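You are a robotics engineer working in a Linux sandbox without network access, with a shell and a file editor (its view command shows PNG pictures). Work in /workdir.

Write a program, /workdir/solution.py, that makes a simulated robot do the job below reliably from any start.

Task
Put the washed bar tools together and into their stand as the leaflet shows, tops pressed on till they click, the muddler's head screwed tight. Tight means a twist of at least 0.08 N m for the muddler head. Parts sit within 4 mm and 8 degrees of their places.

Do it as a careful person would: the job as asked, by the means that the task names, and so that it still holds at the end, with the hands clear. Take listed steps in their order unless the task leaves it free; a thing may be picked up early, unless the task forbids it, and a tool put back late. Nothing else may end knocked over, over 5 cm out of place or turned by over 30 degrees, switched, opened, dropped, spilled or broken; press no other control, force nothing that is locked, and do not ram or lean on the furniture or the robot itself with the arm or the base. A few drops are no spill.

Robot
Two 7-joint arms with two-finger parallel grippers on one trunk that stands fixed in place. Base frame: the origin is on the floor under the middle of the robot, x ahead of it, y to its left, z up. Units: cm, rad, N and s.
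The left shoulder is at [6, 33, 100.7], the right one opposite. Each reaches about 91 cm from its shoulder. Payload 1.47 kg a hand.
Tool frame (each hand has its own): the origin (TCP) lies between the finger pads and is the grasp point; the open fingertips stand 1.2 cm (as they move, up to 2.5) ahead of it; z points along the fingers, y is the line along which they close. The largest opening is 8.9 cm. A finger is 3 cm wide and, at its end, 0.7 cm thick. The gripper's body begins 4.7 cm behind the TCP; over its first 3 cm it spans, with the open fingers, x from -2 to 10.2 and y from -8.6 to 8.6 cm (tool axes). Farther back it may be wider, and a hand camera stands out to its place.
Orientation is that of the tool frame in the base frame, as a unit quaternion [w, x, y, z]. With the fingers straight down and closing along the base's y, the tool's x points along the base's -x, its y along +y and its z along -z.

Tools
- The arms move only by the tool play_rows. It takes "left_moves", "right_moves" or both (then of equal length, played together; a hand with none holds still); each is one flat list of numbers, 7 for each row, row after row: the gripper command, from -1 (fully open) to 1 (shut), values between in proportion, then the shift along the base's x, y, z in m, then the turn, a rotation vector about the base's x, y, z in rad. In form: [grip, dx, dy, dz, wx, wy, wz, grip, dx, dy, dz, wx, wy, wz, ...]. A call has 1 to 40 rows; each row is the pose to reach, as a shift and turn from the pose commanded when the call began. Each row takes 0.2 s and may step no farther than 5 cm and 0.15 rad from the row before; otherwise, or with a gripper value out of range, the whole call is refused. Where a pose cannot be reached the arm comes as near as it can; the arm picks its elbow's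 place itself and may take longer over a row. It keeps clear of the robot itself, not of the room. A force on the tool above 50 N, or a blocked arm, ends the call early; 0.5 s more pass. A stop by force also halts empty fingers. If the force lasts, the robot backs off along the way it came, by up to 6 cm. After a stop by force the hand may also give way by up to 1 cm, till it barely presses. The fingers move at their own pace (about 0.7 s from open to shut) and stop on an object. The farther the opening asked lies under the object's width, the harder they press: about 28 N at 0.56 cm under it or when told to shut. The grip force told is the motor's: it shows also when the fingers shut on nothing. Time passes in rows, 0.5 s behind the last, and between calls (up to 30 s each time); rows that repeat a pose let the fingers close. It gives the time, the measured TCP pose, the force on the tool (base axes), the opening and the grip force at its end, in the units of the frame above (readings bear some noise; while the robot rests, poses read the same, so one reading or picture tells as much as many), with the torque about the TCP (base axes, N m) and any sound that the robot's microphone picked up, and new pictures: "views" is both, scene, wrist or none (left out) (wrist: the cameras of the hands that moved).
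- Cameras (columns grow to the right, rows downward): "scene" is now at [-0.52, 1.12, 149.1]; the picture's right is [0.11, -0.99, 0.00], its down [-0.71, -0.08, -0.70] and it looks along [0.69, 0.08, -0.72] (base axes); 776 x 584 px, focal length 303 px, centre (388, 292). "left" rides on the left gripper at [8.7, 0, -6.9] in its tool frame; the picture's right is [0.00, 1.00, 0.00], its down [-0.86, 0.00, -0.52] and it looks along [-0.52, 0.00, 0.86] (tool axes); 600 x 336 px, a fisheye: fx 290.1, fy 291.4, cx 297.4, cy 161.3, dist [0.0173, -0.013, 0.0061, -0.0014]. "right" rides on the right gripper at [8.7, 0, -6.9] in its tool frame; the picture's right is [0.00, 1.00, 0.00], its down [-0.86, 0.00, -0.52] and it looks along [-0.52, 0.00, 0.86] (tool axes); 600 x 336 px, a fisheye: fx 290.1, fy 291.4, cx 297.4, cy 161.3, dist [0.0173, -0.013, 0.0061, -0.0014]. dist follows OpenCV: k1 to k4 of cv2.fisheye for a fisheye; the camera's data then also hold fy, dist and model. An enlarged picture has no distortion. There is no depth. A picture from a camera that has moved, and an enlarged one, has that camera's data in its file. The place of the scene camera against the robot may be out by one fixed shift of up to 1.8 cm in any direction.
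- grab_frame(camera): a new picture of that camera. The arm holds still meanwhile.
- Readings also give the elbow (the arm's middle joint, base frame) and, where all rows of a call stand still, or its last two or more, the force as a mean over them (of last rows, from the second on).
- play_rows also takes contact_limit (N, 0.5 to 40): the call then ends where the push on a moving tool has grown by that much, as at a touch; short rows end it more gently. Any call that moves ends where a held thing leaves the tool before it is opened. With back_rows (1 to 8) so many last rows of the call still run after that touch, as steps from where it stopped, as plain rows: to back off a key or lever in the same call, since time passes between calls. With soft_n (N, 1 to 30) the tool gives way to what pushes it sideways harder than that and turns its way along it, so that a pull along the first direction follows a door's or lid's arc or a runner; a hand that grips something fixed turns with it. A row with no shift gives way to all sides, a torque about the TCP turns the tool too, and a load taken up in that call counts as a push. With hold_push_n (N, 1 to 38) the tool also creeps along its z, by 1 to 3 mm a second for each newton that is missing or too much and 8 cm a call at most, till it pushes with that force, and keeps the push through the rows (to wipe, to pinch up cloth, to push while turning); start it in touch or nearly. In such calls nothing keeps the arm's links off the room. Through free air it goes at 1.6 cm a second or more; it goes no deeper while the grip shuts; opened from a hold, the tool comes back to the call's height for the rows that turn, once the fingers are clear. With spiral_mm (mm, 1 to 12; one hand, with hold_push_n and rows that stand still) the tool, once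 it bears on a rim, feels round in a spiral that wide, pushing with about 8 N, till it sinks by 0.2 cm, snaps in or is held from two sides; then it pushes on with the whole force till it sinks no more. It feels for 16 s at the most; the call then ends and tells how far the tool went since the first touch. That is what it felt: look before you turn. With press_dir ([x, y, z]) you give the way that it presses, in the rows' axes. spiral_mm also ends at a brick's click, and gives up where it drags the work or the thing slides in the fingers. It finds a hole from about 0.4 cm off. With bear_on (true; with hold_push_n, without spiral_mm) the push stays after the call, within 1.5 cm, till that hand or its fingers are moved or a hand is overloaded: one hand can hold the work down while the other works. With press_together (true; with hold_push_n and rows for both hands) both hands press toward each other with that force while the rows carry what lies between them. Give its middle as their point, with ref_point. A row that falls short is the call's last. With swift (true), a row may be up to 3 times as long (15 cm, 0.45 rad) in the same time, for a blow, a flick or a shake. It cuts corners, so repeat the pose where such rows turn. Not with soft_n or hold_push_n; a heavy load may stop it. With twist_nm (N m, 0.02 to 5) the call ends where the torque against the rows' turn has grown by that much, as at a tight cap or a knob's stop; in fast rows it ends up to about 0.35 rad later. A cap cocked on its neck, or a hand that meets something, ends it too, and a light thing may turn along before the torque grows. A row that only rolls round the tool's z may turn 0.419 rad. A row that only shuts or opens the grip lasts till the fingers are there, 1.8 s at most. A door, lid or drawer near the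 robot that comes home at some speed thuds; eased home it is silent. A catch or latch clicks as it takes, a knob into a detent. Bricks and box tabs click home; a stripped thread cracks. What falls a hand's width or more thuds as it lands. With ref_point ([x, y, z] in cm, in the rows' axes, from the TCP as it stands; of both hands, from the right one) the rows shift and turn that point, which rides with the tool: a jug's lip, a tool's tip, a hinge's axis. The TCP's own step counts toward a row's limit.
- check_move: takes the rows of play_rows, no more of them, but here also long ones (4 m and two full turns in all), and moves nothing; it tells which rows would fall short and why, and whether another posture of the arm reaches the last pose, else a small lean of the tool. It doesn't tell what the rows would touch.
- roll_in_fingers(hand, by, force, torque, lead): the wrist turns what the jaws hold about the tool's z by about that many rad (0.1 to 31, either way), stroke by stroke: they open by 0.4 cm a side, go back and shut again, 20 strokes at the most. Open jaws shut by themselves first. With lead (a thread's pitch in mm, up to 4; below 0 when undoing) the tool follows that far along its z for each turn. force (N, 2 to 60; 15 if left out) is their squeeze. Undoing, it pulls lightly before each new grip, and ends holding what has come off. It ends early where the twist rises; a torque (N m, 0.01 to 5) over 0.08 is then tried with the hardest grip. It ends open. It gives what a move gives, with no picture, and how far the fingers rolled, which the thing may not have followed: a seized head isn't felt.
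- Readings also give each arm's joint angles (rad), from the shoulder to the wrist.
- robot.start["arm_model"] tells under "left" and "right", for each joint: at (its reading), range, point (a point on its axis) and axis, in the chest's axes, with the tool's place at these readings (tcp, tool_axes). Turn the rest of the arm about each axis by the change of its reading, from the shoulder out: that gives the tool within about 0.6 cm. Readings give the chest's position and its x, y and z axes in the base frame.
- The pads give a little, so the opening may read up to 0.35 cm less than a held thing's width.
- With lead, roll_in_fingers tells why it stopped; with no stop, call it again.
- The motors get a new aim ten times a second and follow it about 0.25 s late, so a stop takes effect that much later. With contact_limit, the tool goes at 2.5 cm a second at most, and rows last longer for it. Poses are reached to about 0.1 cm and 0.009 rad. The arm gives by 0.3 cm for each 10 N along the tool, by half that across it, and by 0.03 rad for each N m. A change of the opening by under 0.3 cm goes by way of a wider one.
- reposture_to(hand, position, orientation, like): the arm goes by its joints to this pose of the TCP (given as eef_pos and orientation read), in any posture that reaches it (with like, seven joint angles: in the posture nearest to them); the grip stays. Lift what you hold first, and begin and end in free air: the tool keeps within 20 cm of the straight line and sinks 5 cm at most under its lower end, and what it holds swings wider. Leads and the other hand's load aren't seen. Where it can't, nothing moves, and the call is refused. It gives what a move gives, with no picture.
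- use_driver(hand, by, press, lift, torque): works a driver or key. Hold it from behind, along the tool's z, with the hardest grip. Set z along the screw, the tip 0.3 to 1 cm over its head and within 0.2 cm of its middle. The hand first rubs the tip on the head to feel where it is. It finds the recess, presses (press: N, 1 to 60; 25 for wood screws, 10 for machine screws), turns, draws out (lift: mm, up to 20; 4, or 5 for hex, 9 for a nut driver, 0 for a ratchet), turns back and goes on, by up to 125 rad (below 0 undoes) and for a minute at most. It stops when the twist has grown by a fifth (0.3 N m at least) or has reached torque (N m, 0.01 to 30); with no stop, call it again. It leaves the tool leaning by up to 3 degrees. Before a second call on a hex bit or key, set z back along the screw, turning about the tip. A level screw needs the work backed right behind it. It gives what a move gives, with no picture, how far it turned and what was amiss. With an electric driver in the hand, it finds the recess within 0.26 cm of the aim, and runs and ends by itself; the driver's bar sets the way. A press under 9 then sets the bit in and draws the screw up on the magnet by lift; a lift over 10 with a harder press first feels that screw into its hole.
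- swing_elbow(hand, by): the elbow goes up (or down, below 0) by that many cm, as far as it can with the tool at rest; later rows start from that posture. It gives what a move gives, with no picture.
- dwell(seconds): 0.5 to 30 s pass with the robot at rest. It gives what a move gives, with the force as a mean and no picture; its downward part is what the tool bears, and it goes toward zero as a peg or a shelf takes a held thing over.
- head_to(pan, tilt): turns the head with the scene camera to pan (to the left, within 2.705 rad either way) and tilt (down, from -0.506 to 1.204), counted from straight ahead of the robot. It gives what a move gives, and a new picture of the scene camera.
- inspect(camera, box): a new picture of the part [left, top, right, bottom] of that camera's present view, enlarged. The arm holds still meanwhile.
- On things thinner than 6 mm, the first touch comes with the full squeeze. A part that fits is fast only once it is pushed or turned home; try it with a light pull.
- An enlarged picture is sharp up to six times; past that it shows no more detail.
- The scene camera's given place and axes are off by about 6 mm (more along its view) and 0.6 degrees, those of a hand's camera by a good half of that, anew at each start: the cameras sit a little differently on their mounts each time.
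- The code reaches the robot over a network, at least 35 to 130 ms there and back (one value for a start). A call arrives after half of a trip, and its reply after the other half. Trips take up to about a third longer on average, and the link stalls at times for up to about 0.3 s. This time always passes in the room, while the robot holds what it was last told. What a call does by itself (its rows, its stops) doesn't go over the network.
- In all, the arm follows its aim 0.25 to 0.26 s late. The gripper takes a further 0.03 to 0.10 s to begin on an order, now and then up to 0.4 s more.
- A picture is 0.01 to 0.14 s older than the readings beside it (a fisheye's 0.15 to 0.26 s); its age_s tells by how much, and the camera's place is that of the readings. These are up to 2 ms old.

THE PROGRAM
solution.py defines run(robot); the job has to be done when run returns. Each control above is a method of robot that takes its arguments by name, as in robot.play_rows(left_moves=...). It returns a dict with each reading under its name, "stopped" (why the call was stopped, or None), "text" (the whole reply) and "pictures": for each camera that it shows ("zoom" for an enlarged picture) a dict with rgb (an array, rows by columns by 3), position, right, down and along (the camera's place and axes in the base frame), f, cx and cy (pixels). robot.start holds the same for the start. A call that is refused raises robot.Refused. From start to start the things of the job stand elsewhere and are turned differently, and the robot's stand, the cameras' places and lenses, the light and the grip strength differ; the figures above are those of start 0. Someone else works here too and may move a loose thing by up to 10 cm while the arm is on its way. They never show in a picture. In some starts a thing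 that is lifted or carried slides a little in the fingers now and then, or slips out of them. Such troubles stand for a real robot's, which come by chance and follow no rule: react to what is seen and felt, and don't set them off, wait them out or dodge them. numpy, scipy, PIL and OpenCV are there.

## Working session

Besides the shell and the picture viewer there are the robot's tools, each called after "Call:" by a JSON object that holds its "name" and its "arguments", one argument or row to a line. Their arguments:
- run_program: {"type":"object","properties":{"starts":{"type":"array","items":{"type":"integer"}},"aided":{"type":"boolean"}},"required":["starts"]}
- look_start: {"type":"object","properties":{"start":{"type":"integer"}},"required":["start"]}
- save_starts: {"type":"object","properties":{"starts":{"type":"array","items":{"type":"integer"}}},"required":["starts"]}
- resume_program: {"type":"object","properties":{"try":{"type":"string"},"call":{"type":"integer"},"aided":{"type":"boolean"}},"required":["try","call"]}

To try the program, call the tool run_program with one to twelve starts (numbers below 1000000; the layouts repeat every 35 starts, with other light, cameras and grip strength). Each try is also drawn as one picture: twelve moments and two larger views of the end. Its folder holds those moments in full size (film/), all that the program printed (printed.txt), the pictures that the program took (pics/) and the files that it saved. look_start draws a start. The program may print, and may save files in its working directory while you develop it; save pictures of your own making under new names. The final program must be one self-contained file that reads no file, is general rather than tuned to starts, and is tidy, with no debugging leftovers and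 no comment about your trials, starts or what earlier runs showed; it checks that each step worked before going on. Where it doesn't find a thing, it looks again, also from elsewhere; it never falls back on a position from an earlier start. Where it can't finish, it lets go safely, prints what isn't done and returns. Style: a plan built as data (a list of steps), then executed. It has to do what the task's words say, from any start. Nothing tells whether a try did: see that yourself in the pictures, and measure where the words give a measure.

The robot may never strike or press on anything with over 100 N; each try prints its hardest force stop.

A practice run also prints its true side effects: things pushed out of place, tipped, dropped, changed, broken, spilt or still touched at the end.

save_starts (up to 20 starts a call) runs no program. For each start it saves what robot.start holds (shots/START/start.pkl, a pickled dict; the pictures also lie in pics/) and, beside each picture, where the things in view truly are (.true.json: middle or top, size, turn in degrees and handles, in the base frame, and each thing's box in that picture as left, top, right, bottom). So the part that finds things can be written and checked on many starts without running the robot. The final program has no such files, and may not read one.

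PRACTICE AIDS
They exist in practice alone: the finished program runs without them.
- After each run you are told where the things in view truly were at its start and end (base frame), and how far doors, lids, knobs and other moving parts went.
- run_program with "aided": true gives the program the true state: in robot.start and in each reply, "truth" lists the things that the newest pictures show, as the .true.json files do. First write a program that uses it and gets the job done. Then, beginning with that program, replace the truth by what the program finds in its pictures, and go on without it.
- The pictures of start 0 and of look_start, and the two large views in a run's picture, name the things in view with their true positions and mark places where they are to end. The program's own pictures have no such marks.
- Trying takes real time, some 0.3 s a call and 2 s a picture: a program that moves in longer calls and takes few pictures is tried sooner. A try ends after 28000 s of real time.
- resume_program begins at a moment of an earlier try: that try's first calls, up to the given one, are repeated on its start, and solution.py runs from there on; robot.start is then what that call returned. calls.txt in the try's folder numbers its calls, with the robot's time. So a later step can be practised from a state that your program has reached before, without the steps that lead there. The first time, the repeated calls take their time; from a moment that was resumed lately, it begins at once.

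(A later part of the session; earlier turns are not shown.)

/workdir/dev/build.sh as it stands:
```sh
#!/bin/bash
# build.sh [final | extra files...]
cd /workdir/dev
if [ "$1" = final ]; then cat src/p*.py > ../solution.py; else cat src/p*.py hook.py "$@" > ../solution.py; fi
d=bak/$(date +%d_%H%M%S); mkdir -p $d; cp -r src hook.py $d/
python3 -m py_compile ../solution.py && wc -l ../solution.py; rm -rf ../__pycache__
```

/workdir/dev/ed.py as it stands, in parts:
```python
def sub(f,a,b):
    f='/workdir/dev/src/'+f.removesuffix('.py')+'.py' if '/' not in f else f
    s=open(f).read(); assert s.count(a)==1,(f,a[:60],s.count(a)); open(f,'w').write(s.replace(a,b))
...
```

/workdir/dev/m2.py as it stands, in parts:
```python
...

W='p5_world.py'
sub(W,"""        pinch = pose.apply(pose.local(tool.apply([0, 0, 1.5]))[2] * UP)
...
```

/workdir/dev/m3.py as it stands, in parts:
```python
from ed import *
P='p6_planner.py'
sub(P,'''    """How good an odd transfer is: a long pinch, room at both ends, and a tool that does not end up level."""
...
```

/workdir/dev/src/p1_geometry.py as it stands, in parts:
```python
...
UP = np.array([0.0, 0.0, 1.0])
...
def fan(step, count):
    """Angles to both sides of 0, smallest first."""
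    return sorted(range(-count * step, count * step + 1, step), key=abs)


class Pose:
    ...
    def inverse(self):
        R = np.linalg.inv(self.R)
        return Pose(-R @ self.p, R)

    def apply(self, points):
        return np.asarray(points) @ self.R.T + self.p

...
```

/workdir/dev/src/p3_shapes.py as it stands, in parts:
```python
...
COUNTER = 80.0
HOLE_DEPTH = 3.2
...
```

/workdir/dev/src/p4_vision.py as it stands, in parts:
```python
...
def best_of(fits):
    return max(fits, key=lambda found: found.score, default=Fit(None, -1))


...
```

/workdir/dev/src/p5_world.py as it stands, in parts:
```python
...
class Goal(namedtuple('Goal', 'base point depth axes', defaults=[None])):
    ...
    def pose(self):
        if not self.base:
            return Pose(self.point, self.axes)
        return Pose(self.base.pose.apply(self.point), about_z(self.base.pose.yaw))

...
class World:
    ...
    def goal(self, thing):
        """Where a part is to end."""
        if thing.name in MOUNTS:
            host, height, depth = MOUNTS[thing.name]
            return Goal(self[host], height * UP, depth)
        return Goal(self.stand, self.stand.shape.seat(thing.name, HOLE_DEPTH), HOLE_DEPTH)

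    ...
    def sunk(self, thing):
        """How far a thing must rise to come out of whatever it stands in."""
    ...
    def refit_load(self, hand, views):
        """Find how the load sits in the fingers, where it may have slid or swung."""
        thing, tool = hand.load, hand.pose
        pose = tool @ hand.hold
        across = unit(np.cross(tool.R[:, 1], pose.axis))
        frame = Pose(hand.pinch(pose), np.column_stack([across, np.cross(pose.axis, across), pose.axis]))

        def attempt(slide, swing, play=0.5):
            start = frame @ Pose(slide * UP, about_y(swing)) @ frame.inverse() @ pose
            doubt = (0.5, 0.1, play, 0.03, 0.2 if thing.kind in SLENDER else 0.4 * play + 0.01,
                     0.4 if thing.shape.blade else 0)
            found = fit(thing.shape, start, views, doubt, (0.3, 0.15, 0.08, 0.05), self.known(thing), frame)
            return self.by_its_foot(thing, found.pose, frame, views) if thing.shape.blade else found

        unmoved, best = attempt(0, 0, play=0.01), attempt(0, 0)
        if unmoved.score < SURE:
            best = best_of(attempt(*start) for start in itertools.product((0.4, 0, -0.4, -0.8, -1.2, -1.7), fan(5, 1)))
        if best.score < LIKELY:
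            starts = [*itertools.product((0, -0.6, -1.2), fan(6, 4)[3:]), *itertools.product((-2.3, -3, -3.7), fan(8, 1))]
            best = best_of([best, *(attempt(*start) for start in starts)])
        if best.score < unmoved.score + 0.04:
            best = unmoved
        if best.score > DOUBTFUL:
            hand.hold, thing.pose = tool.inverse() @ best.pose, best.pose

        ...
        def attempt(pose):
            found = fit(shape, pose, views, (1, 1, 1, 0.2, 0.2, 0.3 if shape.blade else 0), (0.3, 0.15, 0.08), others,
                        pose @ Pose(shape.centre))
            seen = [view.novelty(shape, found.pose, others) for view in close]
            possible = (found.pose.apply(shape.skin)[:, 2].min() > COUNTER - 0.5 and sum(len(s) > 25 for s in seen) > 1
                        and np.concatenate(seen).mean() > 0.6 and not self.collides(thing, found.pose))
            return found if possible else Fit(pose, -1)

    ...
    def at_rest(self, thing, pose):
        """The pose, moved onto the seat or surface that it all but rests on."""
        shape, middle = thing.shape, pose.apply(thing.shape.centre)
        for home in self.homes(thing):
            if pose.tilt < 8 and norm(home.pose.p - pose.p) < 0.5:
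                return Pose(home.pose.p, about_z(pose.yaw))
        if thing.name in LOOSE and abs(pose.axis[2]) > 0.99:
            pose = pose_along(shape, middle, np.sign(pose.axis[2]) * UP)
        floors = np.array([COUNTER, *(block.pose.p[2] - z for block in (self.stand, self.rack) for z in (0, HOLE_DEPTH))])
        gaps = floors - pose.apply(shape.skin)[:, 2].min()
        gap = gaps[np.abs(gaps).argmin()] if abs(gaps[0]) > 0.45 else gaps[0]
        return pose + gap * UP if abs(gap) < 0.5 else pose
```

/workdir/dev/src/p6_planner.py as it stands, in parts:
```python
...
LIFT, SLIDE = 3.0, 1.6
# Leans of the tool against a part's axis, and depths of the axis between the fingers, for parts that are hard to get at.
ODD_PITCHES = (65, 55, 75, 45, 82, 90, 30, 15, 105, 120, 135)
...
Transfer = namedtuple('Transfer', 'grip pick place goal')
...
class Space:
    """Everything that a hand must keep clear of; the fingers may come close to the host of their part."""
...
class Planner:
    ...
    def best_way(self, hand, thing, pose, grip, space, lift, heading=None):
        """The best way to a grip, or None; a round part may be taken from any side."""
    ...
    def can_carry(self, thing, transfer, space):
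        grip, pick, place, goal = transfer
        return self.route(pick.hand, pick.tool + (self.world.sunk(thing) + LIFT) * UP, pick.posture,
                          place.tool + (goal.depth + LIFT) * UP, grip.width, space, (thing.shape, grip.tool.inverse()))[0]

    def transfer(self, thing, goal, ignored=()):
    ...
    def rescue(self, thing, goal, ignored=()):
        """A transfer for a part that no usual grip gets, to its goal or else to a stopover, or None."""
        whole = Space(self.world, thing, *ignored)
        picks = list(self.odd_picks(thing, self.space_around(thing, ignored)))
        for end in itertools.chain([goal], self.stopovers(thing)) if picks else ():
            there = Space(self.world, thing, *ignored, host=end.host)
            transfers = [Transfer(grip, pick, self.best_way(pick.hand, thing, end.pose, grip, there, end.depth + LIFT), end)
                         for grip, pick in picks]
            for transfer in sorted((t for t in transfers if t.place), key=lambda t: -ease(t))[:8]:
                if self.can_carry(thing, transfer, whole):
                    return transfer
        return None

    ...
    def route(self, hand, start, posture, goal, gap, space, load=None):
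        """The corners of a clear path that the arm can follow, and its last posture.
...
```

```bash
cd /workdir/dev && cat src/p4_vision.py; cat hook.py
```

```text
# --------------------------------------------------------------------------
# Pictures, and fitting shapes to them
# --------------------------------------------------------------------------

Match = namedtuple('Match', 'view points normals targets')
Fit = namedtuple('Fit', 'pose score')


def nudge(x):
    """The small motion of six numbers: a shift and a rotation vector."""
    return Pose(x[:3], turn(x[3:]))


def sample(image, uv):
    flat = uv.reshape(-1, 2).astype(np.float32)
    rows = -(-len(flat) // 1000) or 1
    grid = np.resize(flat, (rows, 1000, 2)) if len(flat) else np.zeros((1, 1000, 2), np.float32)
    values = cv2.remap(image, grid, None, cv2.INTER_LINEAR, borderMode=cv2.BORDER_REPLICATE)
    return values.reshape(rows * 1000, -1)[:len(flat)].reshape(*uv.shape[:-1], -1 if len(flat) else 3)


class Camera:
    """A camera, and the correction to its stated place."""

    def __init__(self, name, doubt):
        self.name = name
        self.doubt = np.array([doubt] * 3 + [0.012] * 3)
        self.mount = Pose()


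class View:
    """A picture, where it was taken from, and the robot's parts that may stand in it, as (pose, boxes, margin)."""

    def __init__(self, picture, camera, limbs):
        self.camera, self.limbs = camera, limbs
        u, _, vt = np.linalg.svd(np.column_stack([picture['right'], picture['down'], picture['along']]))
        self.stated = Pose(picture['position'], u @ vt)
        self.f = np.array([picture['f'], picture.get('fy', picture['f'])])
        self.centre = np.array([picture['cx'], picture['cy']]) - 0.5
        self.fisheye = picture['dist'] if picture.get('model') == 'fisheye' else None
        self.size = np.array(picture['rgb'].shape[1::-1])
        self.rgb = np.asarray(picture['rgb'])
        self.image = cv2.GaussianBlur(np.sqrt(self.rgb / self.rgb.mean() + 0.02).astype(np.float32), (0, 0), 0.8)
        self.correction, self.novel = Pose(), np.ones(self.rgb.shape[:2], np.uint8)
        self._grain, self._tint = {}, {}

    @property
    def pose(self):
        return self.stated @ self.camera.mount @ self.correction

    def project(self, points, pose=None):
        q = (pose or self.pose).local(points)
        if self.fisheye is None:
            return self.centre + self.f * q[..., :2] / np.maximum(q[..., 2:], 1e-3)
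        r = norm(q[..., :2]) + 1e-9
        a = np.arctan2(r, q[..., 2])
        bent = a * np.polyval([*self.fisheye[::-1], 1], a * a)
        return self.centre + self.f * q[..., :2] * (bent / r)[..., None]

    def rays(self, uv):
        """The ways that pixels of an enlarged picture look."""
        return unit(np.c_[(uv - self.centre) / self.f, np.ones(len(uv))] @ self.pose.R.T)

    def inside(self, uv, border=2):
        return ((uv > border) & (uv < self.size - 1 - border)).all(-1)

    def pixel_size(self, point):
        return norm(point - self.pose.p) / self.f[0]

    def clear(self, points, others):
        """Which points lie in the picture with no limb or other thing in front of them."""
        eye = self.pose.p
        shown = self.inside(self.project(points))
        for pose, boxes, margin in self.limbs:
            if shown.any():
                shown[shown] = ~boxes.hides(pose.local(points[shown]), pose.local(eye), margin)
        if not shown.any():
            return shown
        middle = points[shown].mean(0)
        way, spread = unit(middle - eye), norm(points[shown] - middle).max()
        for other in others:
            if shown.any() and norm(np.cross(other.middle - eye, way)) < other.shape.bound + spread:
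                shown[shown] = ~other.shape.hides(other.pose.local(points[shown]), other.pose.local(eye), 0.05)
        return shown

    def grain(self, blur):
        """The way edges run at each pixel, as a vector of twice their angle; short where they are faint."""
        if blur not in self._grain:
            gx, gy = (cv2.Sobel(self.image, cv2.CV_32F, *d, scale=1 / 8) for d in ((1, 0), (0, 1)))
            xx, yy, xy = (cv2.GaussianBlur(a.sum(2), (0, 0), blur) for a in (gx * gx, gy * gy, gx * gy))
            self._grain[blur] = np.dstack([xx - yy, 2 * xy]) / (xx + yy + 0.02 ** 2)[..., None]
        return self._grain[blur]

    def open_ground(self, low, high, z=COUNTER):
        """Where an enlarged picture looks past the robot onto a level rectangle."""
        uv = np.mgrid[3:self.size[1]:6, 3:self.size[0]:6][::-1].transpose(1, 2, 0)
        rays, eye = self.rays(uv.reshape(-1, 2)), self.pose.p
        points = eye + rays * (z - eye[2]) / np.minimum(rays[:, 2:], -0.1)
        shown = self.clear(points, ()) & ((points[:, :2] > low) & (points[:, :2] < high)).all(1)
        return cv2.erode(cv2.resize(shown.reshape(uv.shape[:2]).astype(np.uint8), self.size), np.ones((25, 25)))

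    def changes(self, earlier):
        """Where the picture differs from an earlier one of the same view."""
        low, high = (spread(earlier.image, np.ones((3, 3))) for spread in (cv2.erode, cv2.dilate))
        changed = np.uint8(norm(cv2.GaussianBlur(self.image - np.clip(self.image, low, high), (0, 0), 1)) > 0.04)
        _, labels, stats, _ = cv2.connectedComponentsWithStats(changed)
        return cv2.dilate(changed & (stats[labels, cv2.CC_STAT_AREA] > 25), np.ones((7, 7)))

    def mark_unexplained(self, things, solid=False):
        """Take the things' edges, or all that the turned ones cover, out of what is novel."""
        for thing in things:
            uv = self.outline(thing.shape, thing.pose, [other for other in things if other is not thing], 2)[1]
            for u, v in uv:
                cv2.circle(self.novel, (round(u), round(v)), round(0.12 / self.pixel_size(thing.middle)) + 1, 0, -1)
            if solid and len(uv) and isinstance(thing.shape, Turned):
                cv2.fillConvexPoly(self.novel, cv2.convexHull(uv.round().astype(np.int32)), 0)

    def novelty(self, shape, pose, others):
        """For each point of a shape's outline that shows here, whether nothing else explains an edge at it."""
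        return sample(self.novel, self.outline(shape, pose, others)[1])[:, 0]

    def tint(self, colour):
        """Where the picture has this colour."""
        if colour not in self._tint:
            logs = np.log(cv2.GaussianBlur(self.rgb.astype(np.float32), (0, 0), 0.8) + 4)
            red, green, blue = logs.transpose(2, 0, 1)
            values = (red - green, blue - green, logs.max(2) - np.log(np.median(self.rgb[::4, ::4]) + 4))
            within = [(value > low) & (value < high) for value, (low, high) in zip(values, COLOURS[colour])]
            self._tint[colour] = np.all(within, 0).astype(np.uint8)
        return self._tint[colour]

    def colour_votes(self, shape, pose, others=(), shifts=np.zeros((1, 3))):
        """For each shift of the pose, which of the shape's points in view have the colour they should."""
        votes = [np.zeros((len(shifts), 0))]
        for colour, local in shape.patches(pose.local(self.pose.p)):
            points = pose.apply(local)
            points = points[self.clear(points, others)]
            if len(points):
                votes.append(sample(self.tint(colour), self.project(points + shifts[:, None]))[..., 0])
        return np.hstack(votes)

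    def outline(self, shape, pose, others=(), spacing=3.0):
        """Points on a shape's edges that show here (shape's frame), their pixels and normals."""
        step = max(spacing * self.pixel_size(pose.p), 0.05)
        local, tangents = shape.edges(pose.local(self.pose.p), step)
        points = pose.apply(local)
        uv = self.project(points)
        along = self.project(points + step * tangents @ pose.R.T) - uv
        keep = self.clear(points, others) & (norm(along) > 0.2 * spacing)
        return local[keep], uv[keep], unit(along[keep])[:, ::-1] * [1, -1]

    def support(self, shape, pose, others=(), blur=0.6):
        """How well each point of a shape's outline is borne out, from -1 to 1."""
        _, uv, normals = self.outline(shape, pose, others)
        return (sample(self.grain(blur), uv)[:, :2] * doubled(normals)).sum(1)

    def match(self, shape, pose, reach, others=()):
        """Pair the points of a shape's outline with edges in the picture within reach (cm)."""
        local, uv, normals = self.outline(shape, pose, others)
        width = max(reach / self.pixel_size(pose.p), 1.5)
        offsets = np.arange(-np.ceil(width) - 1, np.ceil(width) + 1.1, 0.5)
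        across = uv[:, None] + offsets[:, None] * normals[:, None]
        sideways = (normals[:, ::-1] * [1, -1])[:, None]
        colours = sum(sample(self.image, across + s * sideways) for s in (-1.2, 0, 1.2)) / 3
        slope = norm(np.gradient(colours, 0.5, axis=1))
        before, here, after = slope[:, :-2], slope[:, 1:-1], slope[:, 2:]
        merit = here / (here + 0.04) * np.exp(-0.7 * (offsets[1:-1] / width) ** 2)
        merit *= (here >= before) & (here >= after) & (here > 0.012)
        at = (np.arange(len(uv)), merit.argmax(1))
        fine = (before[at] - after[at]) / (before[at] + after[at] - 2 * here[at] - 1e-9) / 4
        targets = (uv * normals).sum(1) + offsets[1:-1][at[1]] + fine
        found = merit[at] > 0
        return Match(self, local[found], normals[found], targets[found])


def doubled(normals):
    x, y = normals[..., 0], normals[..., 1]
    return np.stack([x * x - y * y, 2 * x * y], -1)


def misfit(match, pose, camera_pose=None):
    uv = match.view.project(pose.apply(match.points), camera_pose)
    return (uv * match.normals).sum(1) - match.targets


def settle(residuals, x, doubt):
    """Robust least squares (pixels); doubt is each unknown's prior spread about 0, and 0 fixes it."""
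    x, free = x.copy(), np.flatnonzero(doubt)
    r = residuals(x)
    if len(r) < 8:
        return x
    J = np.column_stack([(residuals(x + 1e-4 * np.eye(len(x))[i]) - r) / 1e-4 for i in free])
    step, stiffness = np.zeros(len(free)), (3.0 / doubt[free]) ** 2
    for _ in range(6):
        e = r + J @ step
        weights = 1 / (1 + (e / max(1.5 * np.median(np.abs(e)), 0.4)) ** 2) ** 1.5
        step = -np.linalg.solve((J.T * weights) @ J + np.diag(stiffness), (J.T * weights) @ r + stiffness * x[free])
    x[free] += step
    return x


def colour_factor(votes):
    return np.minimum(1, 0.2 + 1.2 * (votes.sum(1) + 2) / (votes.shape[1] + 3))


def likeness(shape, pose, views, others=()):
    """How well the views bear out a shape's edges, up to 1; few points in view count for little.

    Colours count only on the counter, as shiny parts take on the colour of the wood or fingers round them.
    """
    values = [view.support(shape, pose, others) for view in views]
    weights = np.array([len(v) / (len(v) + 30) for v in values])
    edges = sum(w * v.mean() for w, v in zip(weights, values) if len(v)) / max(weights.sum(), 0.5)
    if pose.apply(shape.skin)[:, 2].min() > COUNTER + 0.3:
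        return edges
    return edges * colour_factor(np.hstack([view.colour_votes(shape, pose, others) for view in views]))[0]


def evidence(shape, pose, views, others):
    """How much speaks for a shape's edges in all, less what speaks against them."""
    return sum((view.support(shape, pose, others) - 0.3).sum() for view in views)


def fit(shape, pose, views, doubt, reaches=(0.4, 0.25, 0.12, 0.06), others=(), frame=None):
    """Move a shape till its edges lie on those in the views.

    doubt gives the freedom along and about (rad) the axes of frame, by default the base's at the shape's foot.
    """
    frame = frame or Pose(pose.p)
    rest, x, doubt = frame.inverse() @ pose, np.zeros(6), np.array(doubt, float)
    for reach in reaches:
        matches = [view.match(shape, frame @ nudge(x) @ rest, reach, others) for view in views]
        x = settle(lambda v: np.concatenate([misfit(m, frame @ nudge(v) @ rest) for m in matches]), x, doubt)
    pose = frame @ nudge(x) @ rest
    return Fit(pose, likeness(shape, pose, views, others))


def best_of(fits):
    return max(fits, key=lambda found: found.score, default=Fit(None, -1))


def register(view, block, others):
    """Turn a view by a hair so that the block shows where it is known to be."""
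    x, doubt = np.zeros(6), np.array([0, 0, 0, 0.004, 0.004, 0])
    for reach in (0.2, 0.1):
        match, uncorrected = view.match(block.shape, block.pose, reach, others), view.stated @ view.camera.mount
        x = settle(lambda v: misfit(match, block.pose, uncorrected @ nudge(v)), x, doubt)
        view.correction = nudge(x)


def scan(view, shape, pose, shifts, others=(), blur=1.5, spacing=5.0):
    """The support for a shape at pose plus each of the shifts, which should be small against its distance."""
    local, _, normals = view.outline(shape, pose, others, spacing)
    if len(local) < 10:
        return np.zeros(len(shifts))
    uv = view.project(pose.apply(local) + shifts[:, None])
    votes = (sample(view.grain(blur), uv) * doubled(normals)).sum(2) * view.inside(uv)
    return votes.sum(1) / (len(local) + 8) * colour_factor(view.colour_votes(shape, pose, others, shifts))


def square(half, step):
    """Level shifts that fill a square."""
    a = np.arange(-half + step / 2, half, step)
    return np.array([(x, y, 0) for x in a for y in a])


def distinct(poses, count):
    """The first few of the poses that differ from each other."""
    kept = []
    for pose in poses:
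        if len(kept) < count and all(norm(pose.p - other.p) > 0.6 or pose.axis @ other.axis < 0.9 for other in kept):
            kept.append(pose)
    return kept


def proposals(shape, poses, half, views, others, count):
    """The most likely places of a shape, each within half of one of the poses."""
    found = []
    for view in views:
        for pose in poses:
            middle = pose.apply(shape.centre)
            if view.inside(view.project(middle), -20):
                size = view.pixel_size(middle)
                step = max(0.3, 2 * size)
                shifts = square(half, step)
                scores = scan(view, shape, pose, shifts, others, blur=round(min(step / size / 2, 3)), spacing=6)
                found.append((scores.max(), pose + shifts[scores.argmax()]))
    return distinct([pose for _, pose in sorted(found, key=lambda f: -f[0])], count)


def calibrate(block, views):
    """Find together where a block stands and how the cameras sit on their mounts."""
    cameras, start = list({view.camera.name: view.camera for view in views}.values()), block.pose
    doubt = np.concatenate([[4, 4, 0, 0, 0, 0.1], *(camera.doubt for camera in cameras)])

    def put(x):
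        block.pose = start @ nudge(x[:6])
        for camera, part in zip(cameras, x[6:].reshape(-1, 6)):
            camera.mount = nudge(part)

    def residuals(x):
        put(x)
        return np.concatenate([misfit(match, block.pose) for match in matches])

    x = np.zeros(len(doubt))
    for reach in (9, 2, 0.6, 0.25, 0.12, 0.06, 0.06):
        matches = []
        for view in views:
            pose = block.pose
            if reach > 0.3:
                shifts = square(reach, max(0.1, reach / 45))
                pose = pose + shifts[scan(view, block.shape, pose, shifts, spacing=8).argmax()]
            matches.append(view.match(block.shape, pose, min(reach, 0.25)))
        x = settle(residuals, x, doubt)
        put(x)


# --------------------------------------------------------------------------
# Finding a part that lies at any tilt
# --------------------------------------------------------------------------

def pose_along(shape, middle, axis):
    """The pose of a part with this middle and axis, its x as far up as it goes."""
    across = unit(np.cross(axis, UP + [1e-4, 0, 0]))
    return Pose(middle - shape.length / 2 * axis, np.column_stack([np.cross(across, axis), across, axis]))


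def end_for_end(shape, pose):
    return pose @ Pose(shape.length * UP, about_y(180))


def laid_flat(shape, pose):
    """The poses near this one in which a part would lie on a level surface."""
    hull = cv2.convexHull(np.float32([*zip(shape.r, shape.z - shape.length / 2)]))[:, 0]
    tilts = [bearing(b - a) for a, b in zip(hull, np.roll(hull, -1, 0))
             if b[1] - a[1] > 0.8 and a @ unit(b - a) < 0.6 and b @ unit(b - a) > -0.6]
    return [pose.turned(turn(np.radians(tilt - pose.tilt) * unit(np.cross(UP, pose.axis))), pose.apply(shape.centre))
            for tilt in tilts if abs(tilt - pose.tilt) < 18]


@functools.cache
def sketches(shape, count=40, step=0.02):
    """A part's outline as seen at every ten degrees from its axis: points, and the piece that each stands for."""
    points, pieces = [], []
    for angle in range(5, 180, 10):
        outline, tangents = shape.edges(shape.centre + about_y(angle) @ (50 * UP), step)
        picks = np.linspace(0, len(outline) - 1, count).astype(int)
        points.append(outline[picks] - shape.centre)
        pieces.append(tangents[picks] * step * len(outline) / count)
    return np.array(points), np.array(pieces)


def sketch_support(view, shape, middles, axes, blur):
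    """For many poses at once, how much of a part's outline (cm) the novel edges of a view bear out."""
    to_eye = unit(view.pose.p - middles)
    across = unit(np.cross(axes, to_eye))
    frames = np.stack([np.cross(across, axes), across, axes], 1)
    angles = np.degrees(np.arccos(0.9999 * (to_eye * axes).sum(1))).astype(int) // 10
    points, pieces = (table[angles] @ frames for table in sketches(shape))
    uv = view.project(middles[:, None] + points)
    along = view.project(middles[:, None] + points + pieces) - uv
    grain = view.grain(int(np.clip(blur / view.pixel_size(middles.mean(0)), 1, 6))) * view.novel[..., None]
    votes = -(sample(grain, uv) * doubled(unit(along))).sum(2) * view.inside(uv)
    return ((votes - 0.15) * norm(along)).sum(1) * view.pixel_size(middles)


def sow(view, shape, floors, rng, count):
    """Middles and axes of a part that has one flank on a novel edge of the view and its lowest point on a floor."""
    grain = view.grain(2).reshape(-1, 2)
    chances = view.novel.ravel() * norm(grain).astype(float) ** 2 + 1e-12
    pixels = rng.choice(len(grain), count, p=chances / chances.sum())
    uv, angles = np.c_[np.divmod(pixels, view.size[0])[::-1]], np.arctan2(*grain[pixels].T[::-1]) / 2
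    rays = view.rays(uv)
    normals = unit(np.cross(rays, view.rays(uv + np.c_[-np.sin(angles), np.cos(angles)])))
    flat = unit(np.cross(normals, UP))
    slopes = np.where(rng.random(count) < 0.6, rng.choice(6, count) % 4 * np.pi / 2, rng.uniform(0, 2 * np.pi, count))
    axes = np.cos(slopes)[:, None] * flat + np.sin(slopes)[:, None] * np.cross(normals, flat)
    heights, sides = rng.uniform(0, shape.length, (count, 1)), rng.choice([-1, 1], (count, 1))
    offsets = (heights - shape.length / 2) * axes + sides * shape.radius_at(heights) * normals
    z = rng.choice(floors, count) + shape.sag(axes) + offsets[:, 2]
    return view.pose.p + rays * (z[:, None] - view.pose.p[2]) / rays[:, 2:] - offsets, axes


def tumbled_poses(shape, views, lead, count, base=COUNTER):
    """The most likely poses of a part that rests at or just over a height, grown from the lead view's novel edges."""
    def support(middles, axes, blur):
        afloat = np.maximum(0, np.abs(middles[:, 2] - shape.sag(axes) - base - 2) - 2.1)
        return sum(sketch_support(view, shape, middles, axes, blur) - 5 * afloat for view in views)

    if lead.novel.sum() < 30:
        return []
    rng = np.random.default_rng(0)
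    batches = [sow(lead, shape, base + np.array([0, 0, 0.7, 3.9]), rng, 3000) for _ in range(10)]
    best = np.concatenate([support(*batch, 0.3) for batch in batches]).argsort()[-150:]
    middles, axes = (np.vstack(part)[best] for part in zip(*batches))
    for spread in np.geomspace(0.5, 0.08, 10):
        noise = spread * rng.normal(size=(len(middles), 20, 8)) * (np.arange(20) > 1)[:, None]
        slides = noise[..., 6:7] * axes[:, None] + noise[..., 7:] * unit(middles - lead.pose.p)[:, None]
        tried_middles = middles[:, None] + 0.4 * noise[..., :3] + 2 * slides
        tried_axes = unit(axes[:, None] + noise[..., 3:6] / shape.bound)
        tried_axes[:, 1] *= -1
        scores = support(tried_middles.reshape(-1, 3), tried_axes.reshape(-1, 3), 0.1 + spread / 2).reshape(-1, 20)
        at = np.arange(len(middles)), scores.argmax(1)
        middles, axes = tried_middles[at], tried_axes[at]
    return distinct([pose_along(shape, middles[i], axes[i]) for i in np.argsort(-scores[at])], count)


# ---- development hook: logging only ----
import pickle as _pk, time as _tm, traceback as _tb, builtins as _bi
_S = dict(job=None, log=[], t0=_tm.time(), out=open('trace.txt', 'w'))
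def _say(*a):
    job = _S['job']
    _bi.print('#%d t%.0f' % (len(_S['log']), job.link.readings.get('t', 0) if job else 0), *a, file=_S['out'], flush=True)
def print(*a):
    import sys
    e = sys.exc_info()[1]
    if e is not None and not isinstance(e, Trouble): _say('BUG', _tb.format_exc()); _bi.print('BUG')
    _say('PRINT', *a); _bi.print('#%d' % len(_S['log']), *a)
def _P(p): return None if p is None else (p.p.copy(), p.R.copy())
def _f(p): return 'None' if p is None else '[%.2f %.2f %.2f] tilt %.1f yaw %.0f' % (*p.p, p.tilt, p.yaw)
def _snap():
    j = _S['job']
    return dict(things={n: _P(t.pose) for n, t in j.world.things.items()}, mounts={n: _P(c.mount) for n, c in j.eyes.cameras.items()},
                hands={h.name: (h.load and h.load.name, _P(h.hold), _P(h.aim)) for h in j.hands}, fast=[t.name for t in j.fastened])
_call = Link.call
def _call2(self, name, **k):
    snap = _snap()
    try: r = _call(self, name, **k)
    except Trouble as e:
        _say('REFUSED', name, e); raise
    rec = {a: b for a, b in r.items() if a != 'pictures'}
    rec['pictures'] = {c: {a: b for a, b in p.items() if a != 'rgb'} for c, p in (r.get('pictures') or {}).items()}
    _S['log'].append(dict(name=name, args=k, reply=rec, snap=snap))
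    heard = [l for l in r['text'].splitlines() if l.startswith('heard')]
    if heard or r.get('stopped') or 'hold_push_n' in k or 'twist_nm' in k:
        h = 'left' if 'left_moves' in k or k.get('hand') == 'left' else 'right'
        _say('  ', name, h, {a: b for a, b in k.items() if 'moves' not in a and a != 'press_dir'}, heard, (r.get('stopped') or '')[:90], r.get(h + '_eef_pos'), 'F', r.get(h + '_wrist_force'), 'T', r.get(h + '_torque'), 'g', r.get(h + '_finger_gap'))
    return r
Link.call = _call2
def _wrap(cls, name, show):
    old = getattr(cls, name)
    def new(*a, **k):
        t = _tm.time(); r = old(*a, **k)
        try:
            s = show(r, *a, **k)
            if s: _say(name, s, '(%.0fs)' % (_tm.time() - t))
        except Exception: _say(_tb.format_exc())
        return r
    setattr(cls, name, new)
def _truth(thing, n=2):
    if not thing.pose: return ''
    T = [t for e in _S['log'][-n:][::-1] for t in e['reply'].get('truth') or []]
    T = [t for t in T if thing.kind.split()[-1] in t['name']]
    t = min(T, key=lambda t: norm(np.array(t['centre']) - thing.middle), default=None)
    return '' if not t else 'TRUE d%s yaw %s %s' % (np.round(thing.middle - t['centre'], 2), t['yaw'] + 90, {a: b for a, b in t.items() if 'tilt' in a or 'lean' in a})
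def _way(w): return '%s p%.0f h%.0f r%.1f o%.1f' % (w.hand.name, 180 - w.tool.tilt, bearing(w.tool.axis), w.room, w.opening)
_fit = fit
def fit(*a, **k):
    r = _fit(*a, **k); _S['best'] = max(_S.get('best', -1), r.score); _S['n'] = _S.get('n', 0) + 1; _S['last'] = r.score; return r
_rl = World.refit_load
def _rl2(self, hand, views):
    old = hand.pose @ hand.hold; _S['best'] = -1; _S['n'] = 0
    try: _rl(self, hand, views)
    finally:
        new = hand.pose @ hand.hold
        _say('in hand', hand.load.name, _f(new), 'moved', np.round(new.p - old.p, 2), 'score %.2f n%d' % (_S['best'], _S['n']), _truth(hand.load))
World.refit_load = _rl2
_wrap(Planner, 'transfer', lambda r, s, thing, *a: thing.name + ' ' + (_way(r.pick) + ' -> ' + _way(r.place) if r else 'NONE'))
_wrap(Planner, 'rescue', lambda r, s, thing, *a: thing.name + ' ' + _f(thing.pose) + ' ' + (_way(r.pick) + ' -> ' + _way(r.place) + ' m%.1f w%.2f ' % (r.grip.merit, r.grip.width) + (r.goal.base.name if r.goal.base else _f(r.goal.pose)) if r else 'NONE'))
_wrap(World, 'fit_fallen', lambda r, s, thing, head, close, point: '%s at %s views %d: %s score %.2f' % (thing.name, np.round(point, 1), len(close), _f(r.pose), r.score))
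_wrap(Lookout, 'hunt', lambda r, s, thing, head: '%s %s %s' % (thing.name, _f(thing.pose), _truth(thing, 8)))
_wrap(Hand, 'carry', lambda r, *a: '' if r else 'BUMP')
_wrap(Planner, 'screwing', lambda r, *a: ' | '.join(_way(w) + ' arc %d' % w.arc for w in r) if r else 'NONE')
_rf = World.refit
def _rf2(*a, **k):
    r = _rf(*a, **k); _S['last'] = r.score; return r
World.refit = _rf2
_wrap(Lookout, 'confirm', lambda r, s, hand, thing: '%s %s score %.2f %s stand %s' % (thing.name, _f(thing.pose), _S['last'], _truth(thing), np.round(s.world.stand.pose.p[:2], 2)))
_id = Lookout.identify
def _id2(s, views):
    m = s.world.missing(); t = _tm.time(); _id(s, views)
    if m: _say('identify', [(x.name, _f(x.pose), x.faint) for x in m] if len(m) < 6 else [x.name for x in s.world.missing()], '(%.0fs)' % (_tm.time() - t))
Lookout.identify = _id2
_wrap(Job, 'twist', lambda r, s, *a: '%.3f screwed %d' % (r, s.screwed))
_wrap(Lookout, 'last_look', lambda r, s: 'missing %s' % [t.name for t in s.world.missing()])
_wrap(Lookout, 'survey', lambda r, s: '\n' + '\n'.join('      %s %s' % (n, _f(t.pose)) for n, t in s.world.things.items()))
_wrap(Job, 'lower', lambda r, s, hand, goal: '%s %s short %.2f off %s' % (hand.load.name, r, s.short_of(hand, goal), np.round(((hand.pose @ hand.hold).p - goal.pose.p)[:2], 2)))
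_wrap(Job, 'close_on', lambda r, s, hand, thing, width: '%s gap %.2f of %.2f F%s' % (thing.name, hand.gap, width, hand.reading('wrist_force')))
_init = Job.__init__
def _init2(self, robot):
    _init(self, robot); _S['job'] = self
Job.__init__ = _init2
_att = attempt
def attempt(job, step):
    _say('=====', step.action.__name__, step.part); r = _att(job, step); _dump(job.link.robot); return r
def _dump(robot):
    st = {a: b for a, b in robot.start.items() if a != 'pictures'}
    st['pictures'] = {c: {a: b for a, b in p.items() if a != 'rgb'} for c, p in robot.start['pictures'].items()}
    _pk.dump(dict(start=st, log=_S['log'], end=_snap()), open('log.pkl', 'wb'))
_run = run
def run(robot):
    try: _run(robot)
    except Exception:
        _say(_tb.format_exc()); _bi.print(_tb.format_exc()[-400:])
    finally:
        import resource; _dump(robot); _say('real time %.0f s cpu %.0f s mem %.0f MB' % (_tm.time() - _S['t0'], _tm.process_time(), resource.getrusage(0).ru_maxrss / 1e3))
```

```bash
cd /workdir/dev && cat > _e.py <<'EOF'
from ed import *
sub('p5_world.py', """            starts = [*itertools.product((0, -0.6, -1.2), fan(6, 4)[3:]), *itertools.product((-2.3, -3, -3.7), fan(8, 1))]
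            best = best_of([best, *(attempt(*start) for start in starts)])
""", """            swung = itertools.product((0, -0.6, -1.2), fan(6, 4)[3:])
            slid = itertools.product((-2.3, -3, -3.7), fan(8, 1))
            best = best_of([best, *(attempt(*start) for start in (*swung, *slid))])
""")
sub('p5_world.py', """        floors = np.array([COUNTER, *(block.pose.p[2] - z for block in (self.stand, self.rack) for z in (0, HOLE_DEPTH))])
        gaps = floors - pose.apply(shape.skin)[:, 2].min()
""", """        floors = [COUNTER, *(block.pose.p[2] - z for block in (self.stand, self.rack) for z in (0, HOLE_DEPTH))]
        gaps = np.array(floors) - pose.apply(shape.skin)[:, 2].min()
""")
sub('p6_planner.py', "# Leans of the tool against a part's axis, and depths of the axis between the fingers, for parts that are hard to get at.",
 "# For parts that are hard to get at: leans of the tool against the axis, and depths of the axis between the fingers.")
sub('p6_planner.py', """        return self.route(pick.hand, pick.tool + (self.world.sunk(thing) + LIFT) * UP, pick.posture,
                          place.tool + (goal.depth + LIFT) * UP, grip.width, space, (thing.shape, grip.tool.inverse()))[0]
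""", """        start, end = pick.tool + (self.world.sunk(thing) + LIFT) * UP, place.tool + (goal.depth + LIFT) * UP
        return self.route(pick.hand, start, pick.posture, end, grip.width, space, (thing.shape, grip.tool.inverse()))[0]
""")
sub('p6_planner.py', """            there = Space(self.world, thing, *ignored, host=end.host)
            transfers = [Transfer(grip, pick, self.best_way(pick.hand, thing, end.pose, grip, there, end.depth + LIFT), end)
                         for grip, pick in picks]
""", """            there, drop = Space(self.world, thing, *ignored, host=end.host), end.depth + LIFT
            transfers = [Transfer(grip, pick, self.best_way(pick.hand, thing, end.pose, grip, there, drop), end)
                         for grip, pick in picks]
""")
EOF
cat ed.py; python3 _e.py; awk 'length>120 {print FILENAME": "FNR": "length}' src/*.py; ./build.sh
```

```text
def sub(f,a,b):
    f='/workdir/dev/src/'+f.removesuffix('.py')+'.py' if '/' not in f else f
    s=open(f).read(); assert s.count(a)==1,(f,a[:60],s.count(a)); open(f,'w').write(s.replace(a,b))
def span(f,a,b,new):
    """replace from start of a up to (not including) b; b None = to the end"""
    f='/workdir/dev/src/'+f.removesuffix('.py')+'.py' if '/' not in f else f
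    s=open(f).read(); assert s.count(a)==1,(f,a[:60],s.count(a)); i=s.index(a); j=s.index(b,i) if b else len(s); open(f,'w').write(s[:i]+new+s[j:])
2617 ../solution.py
```

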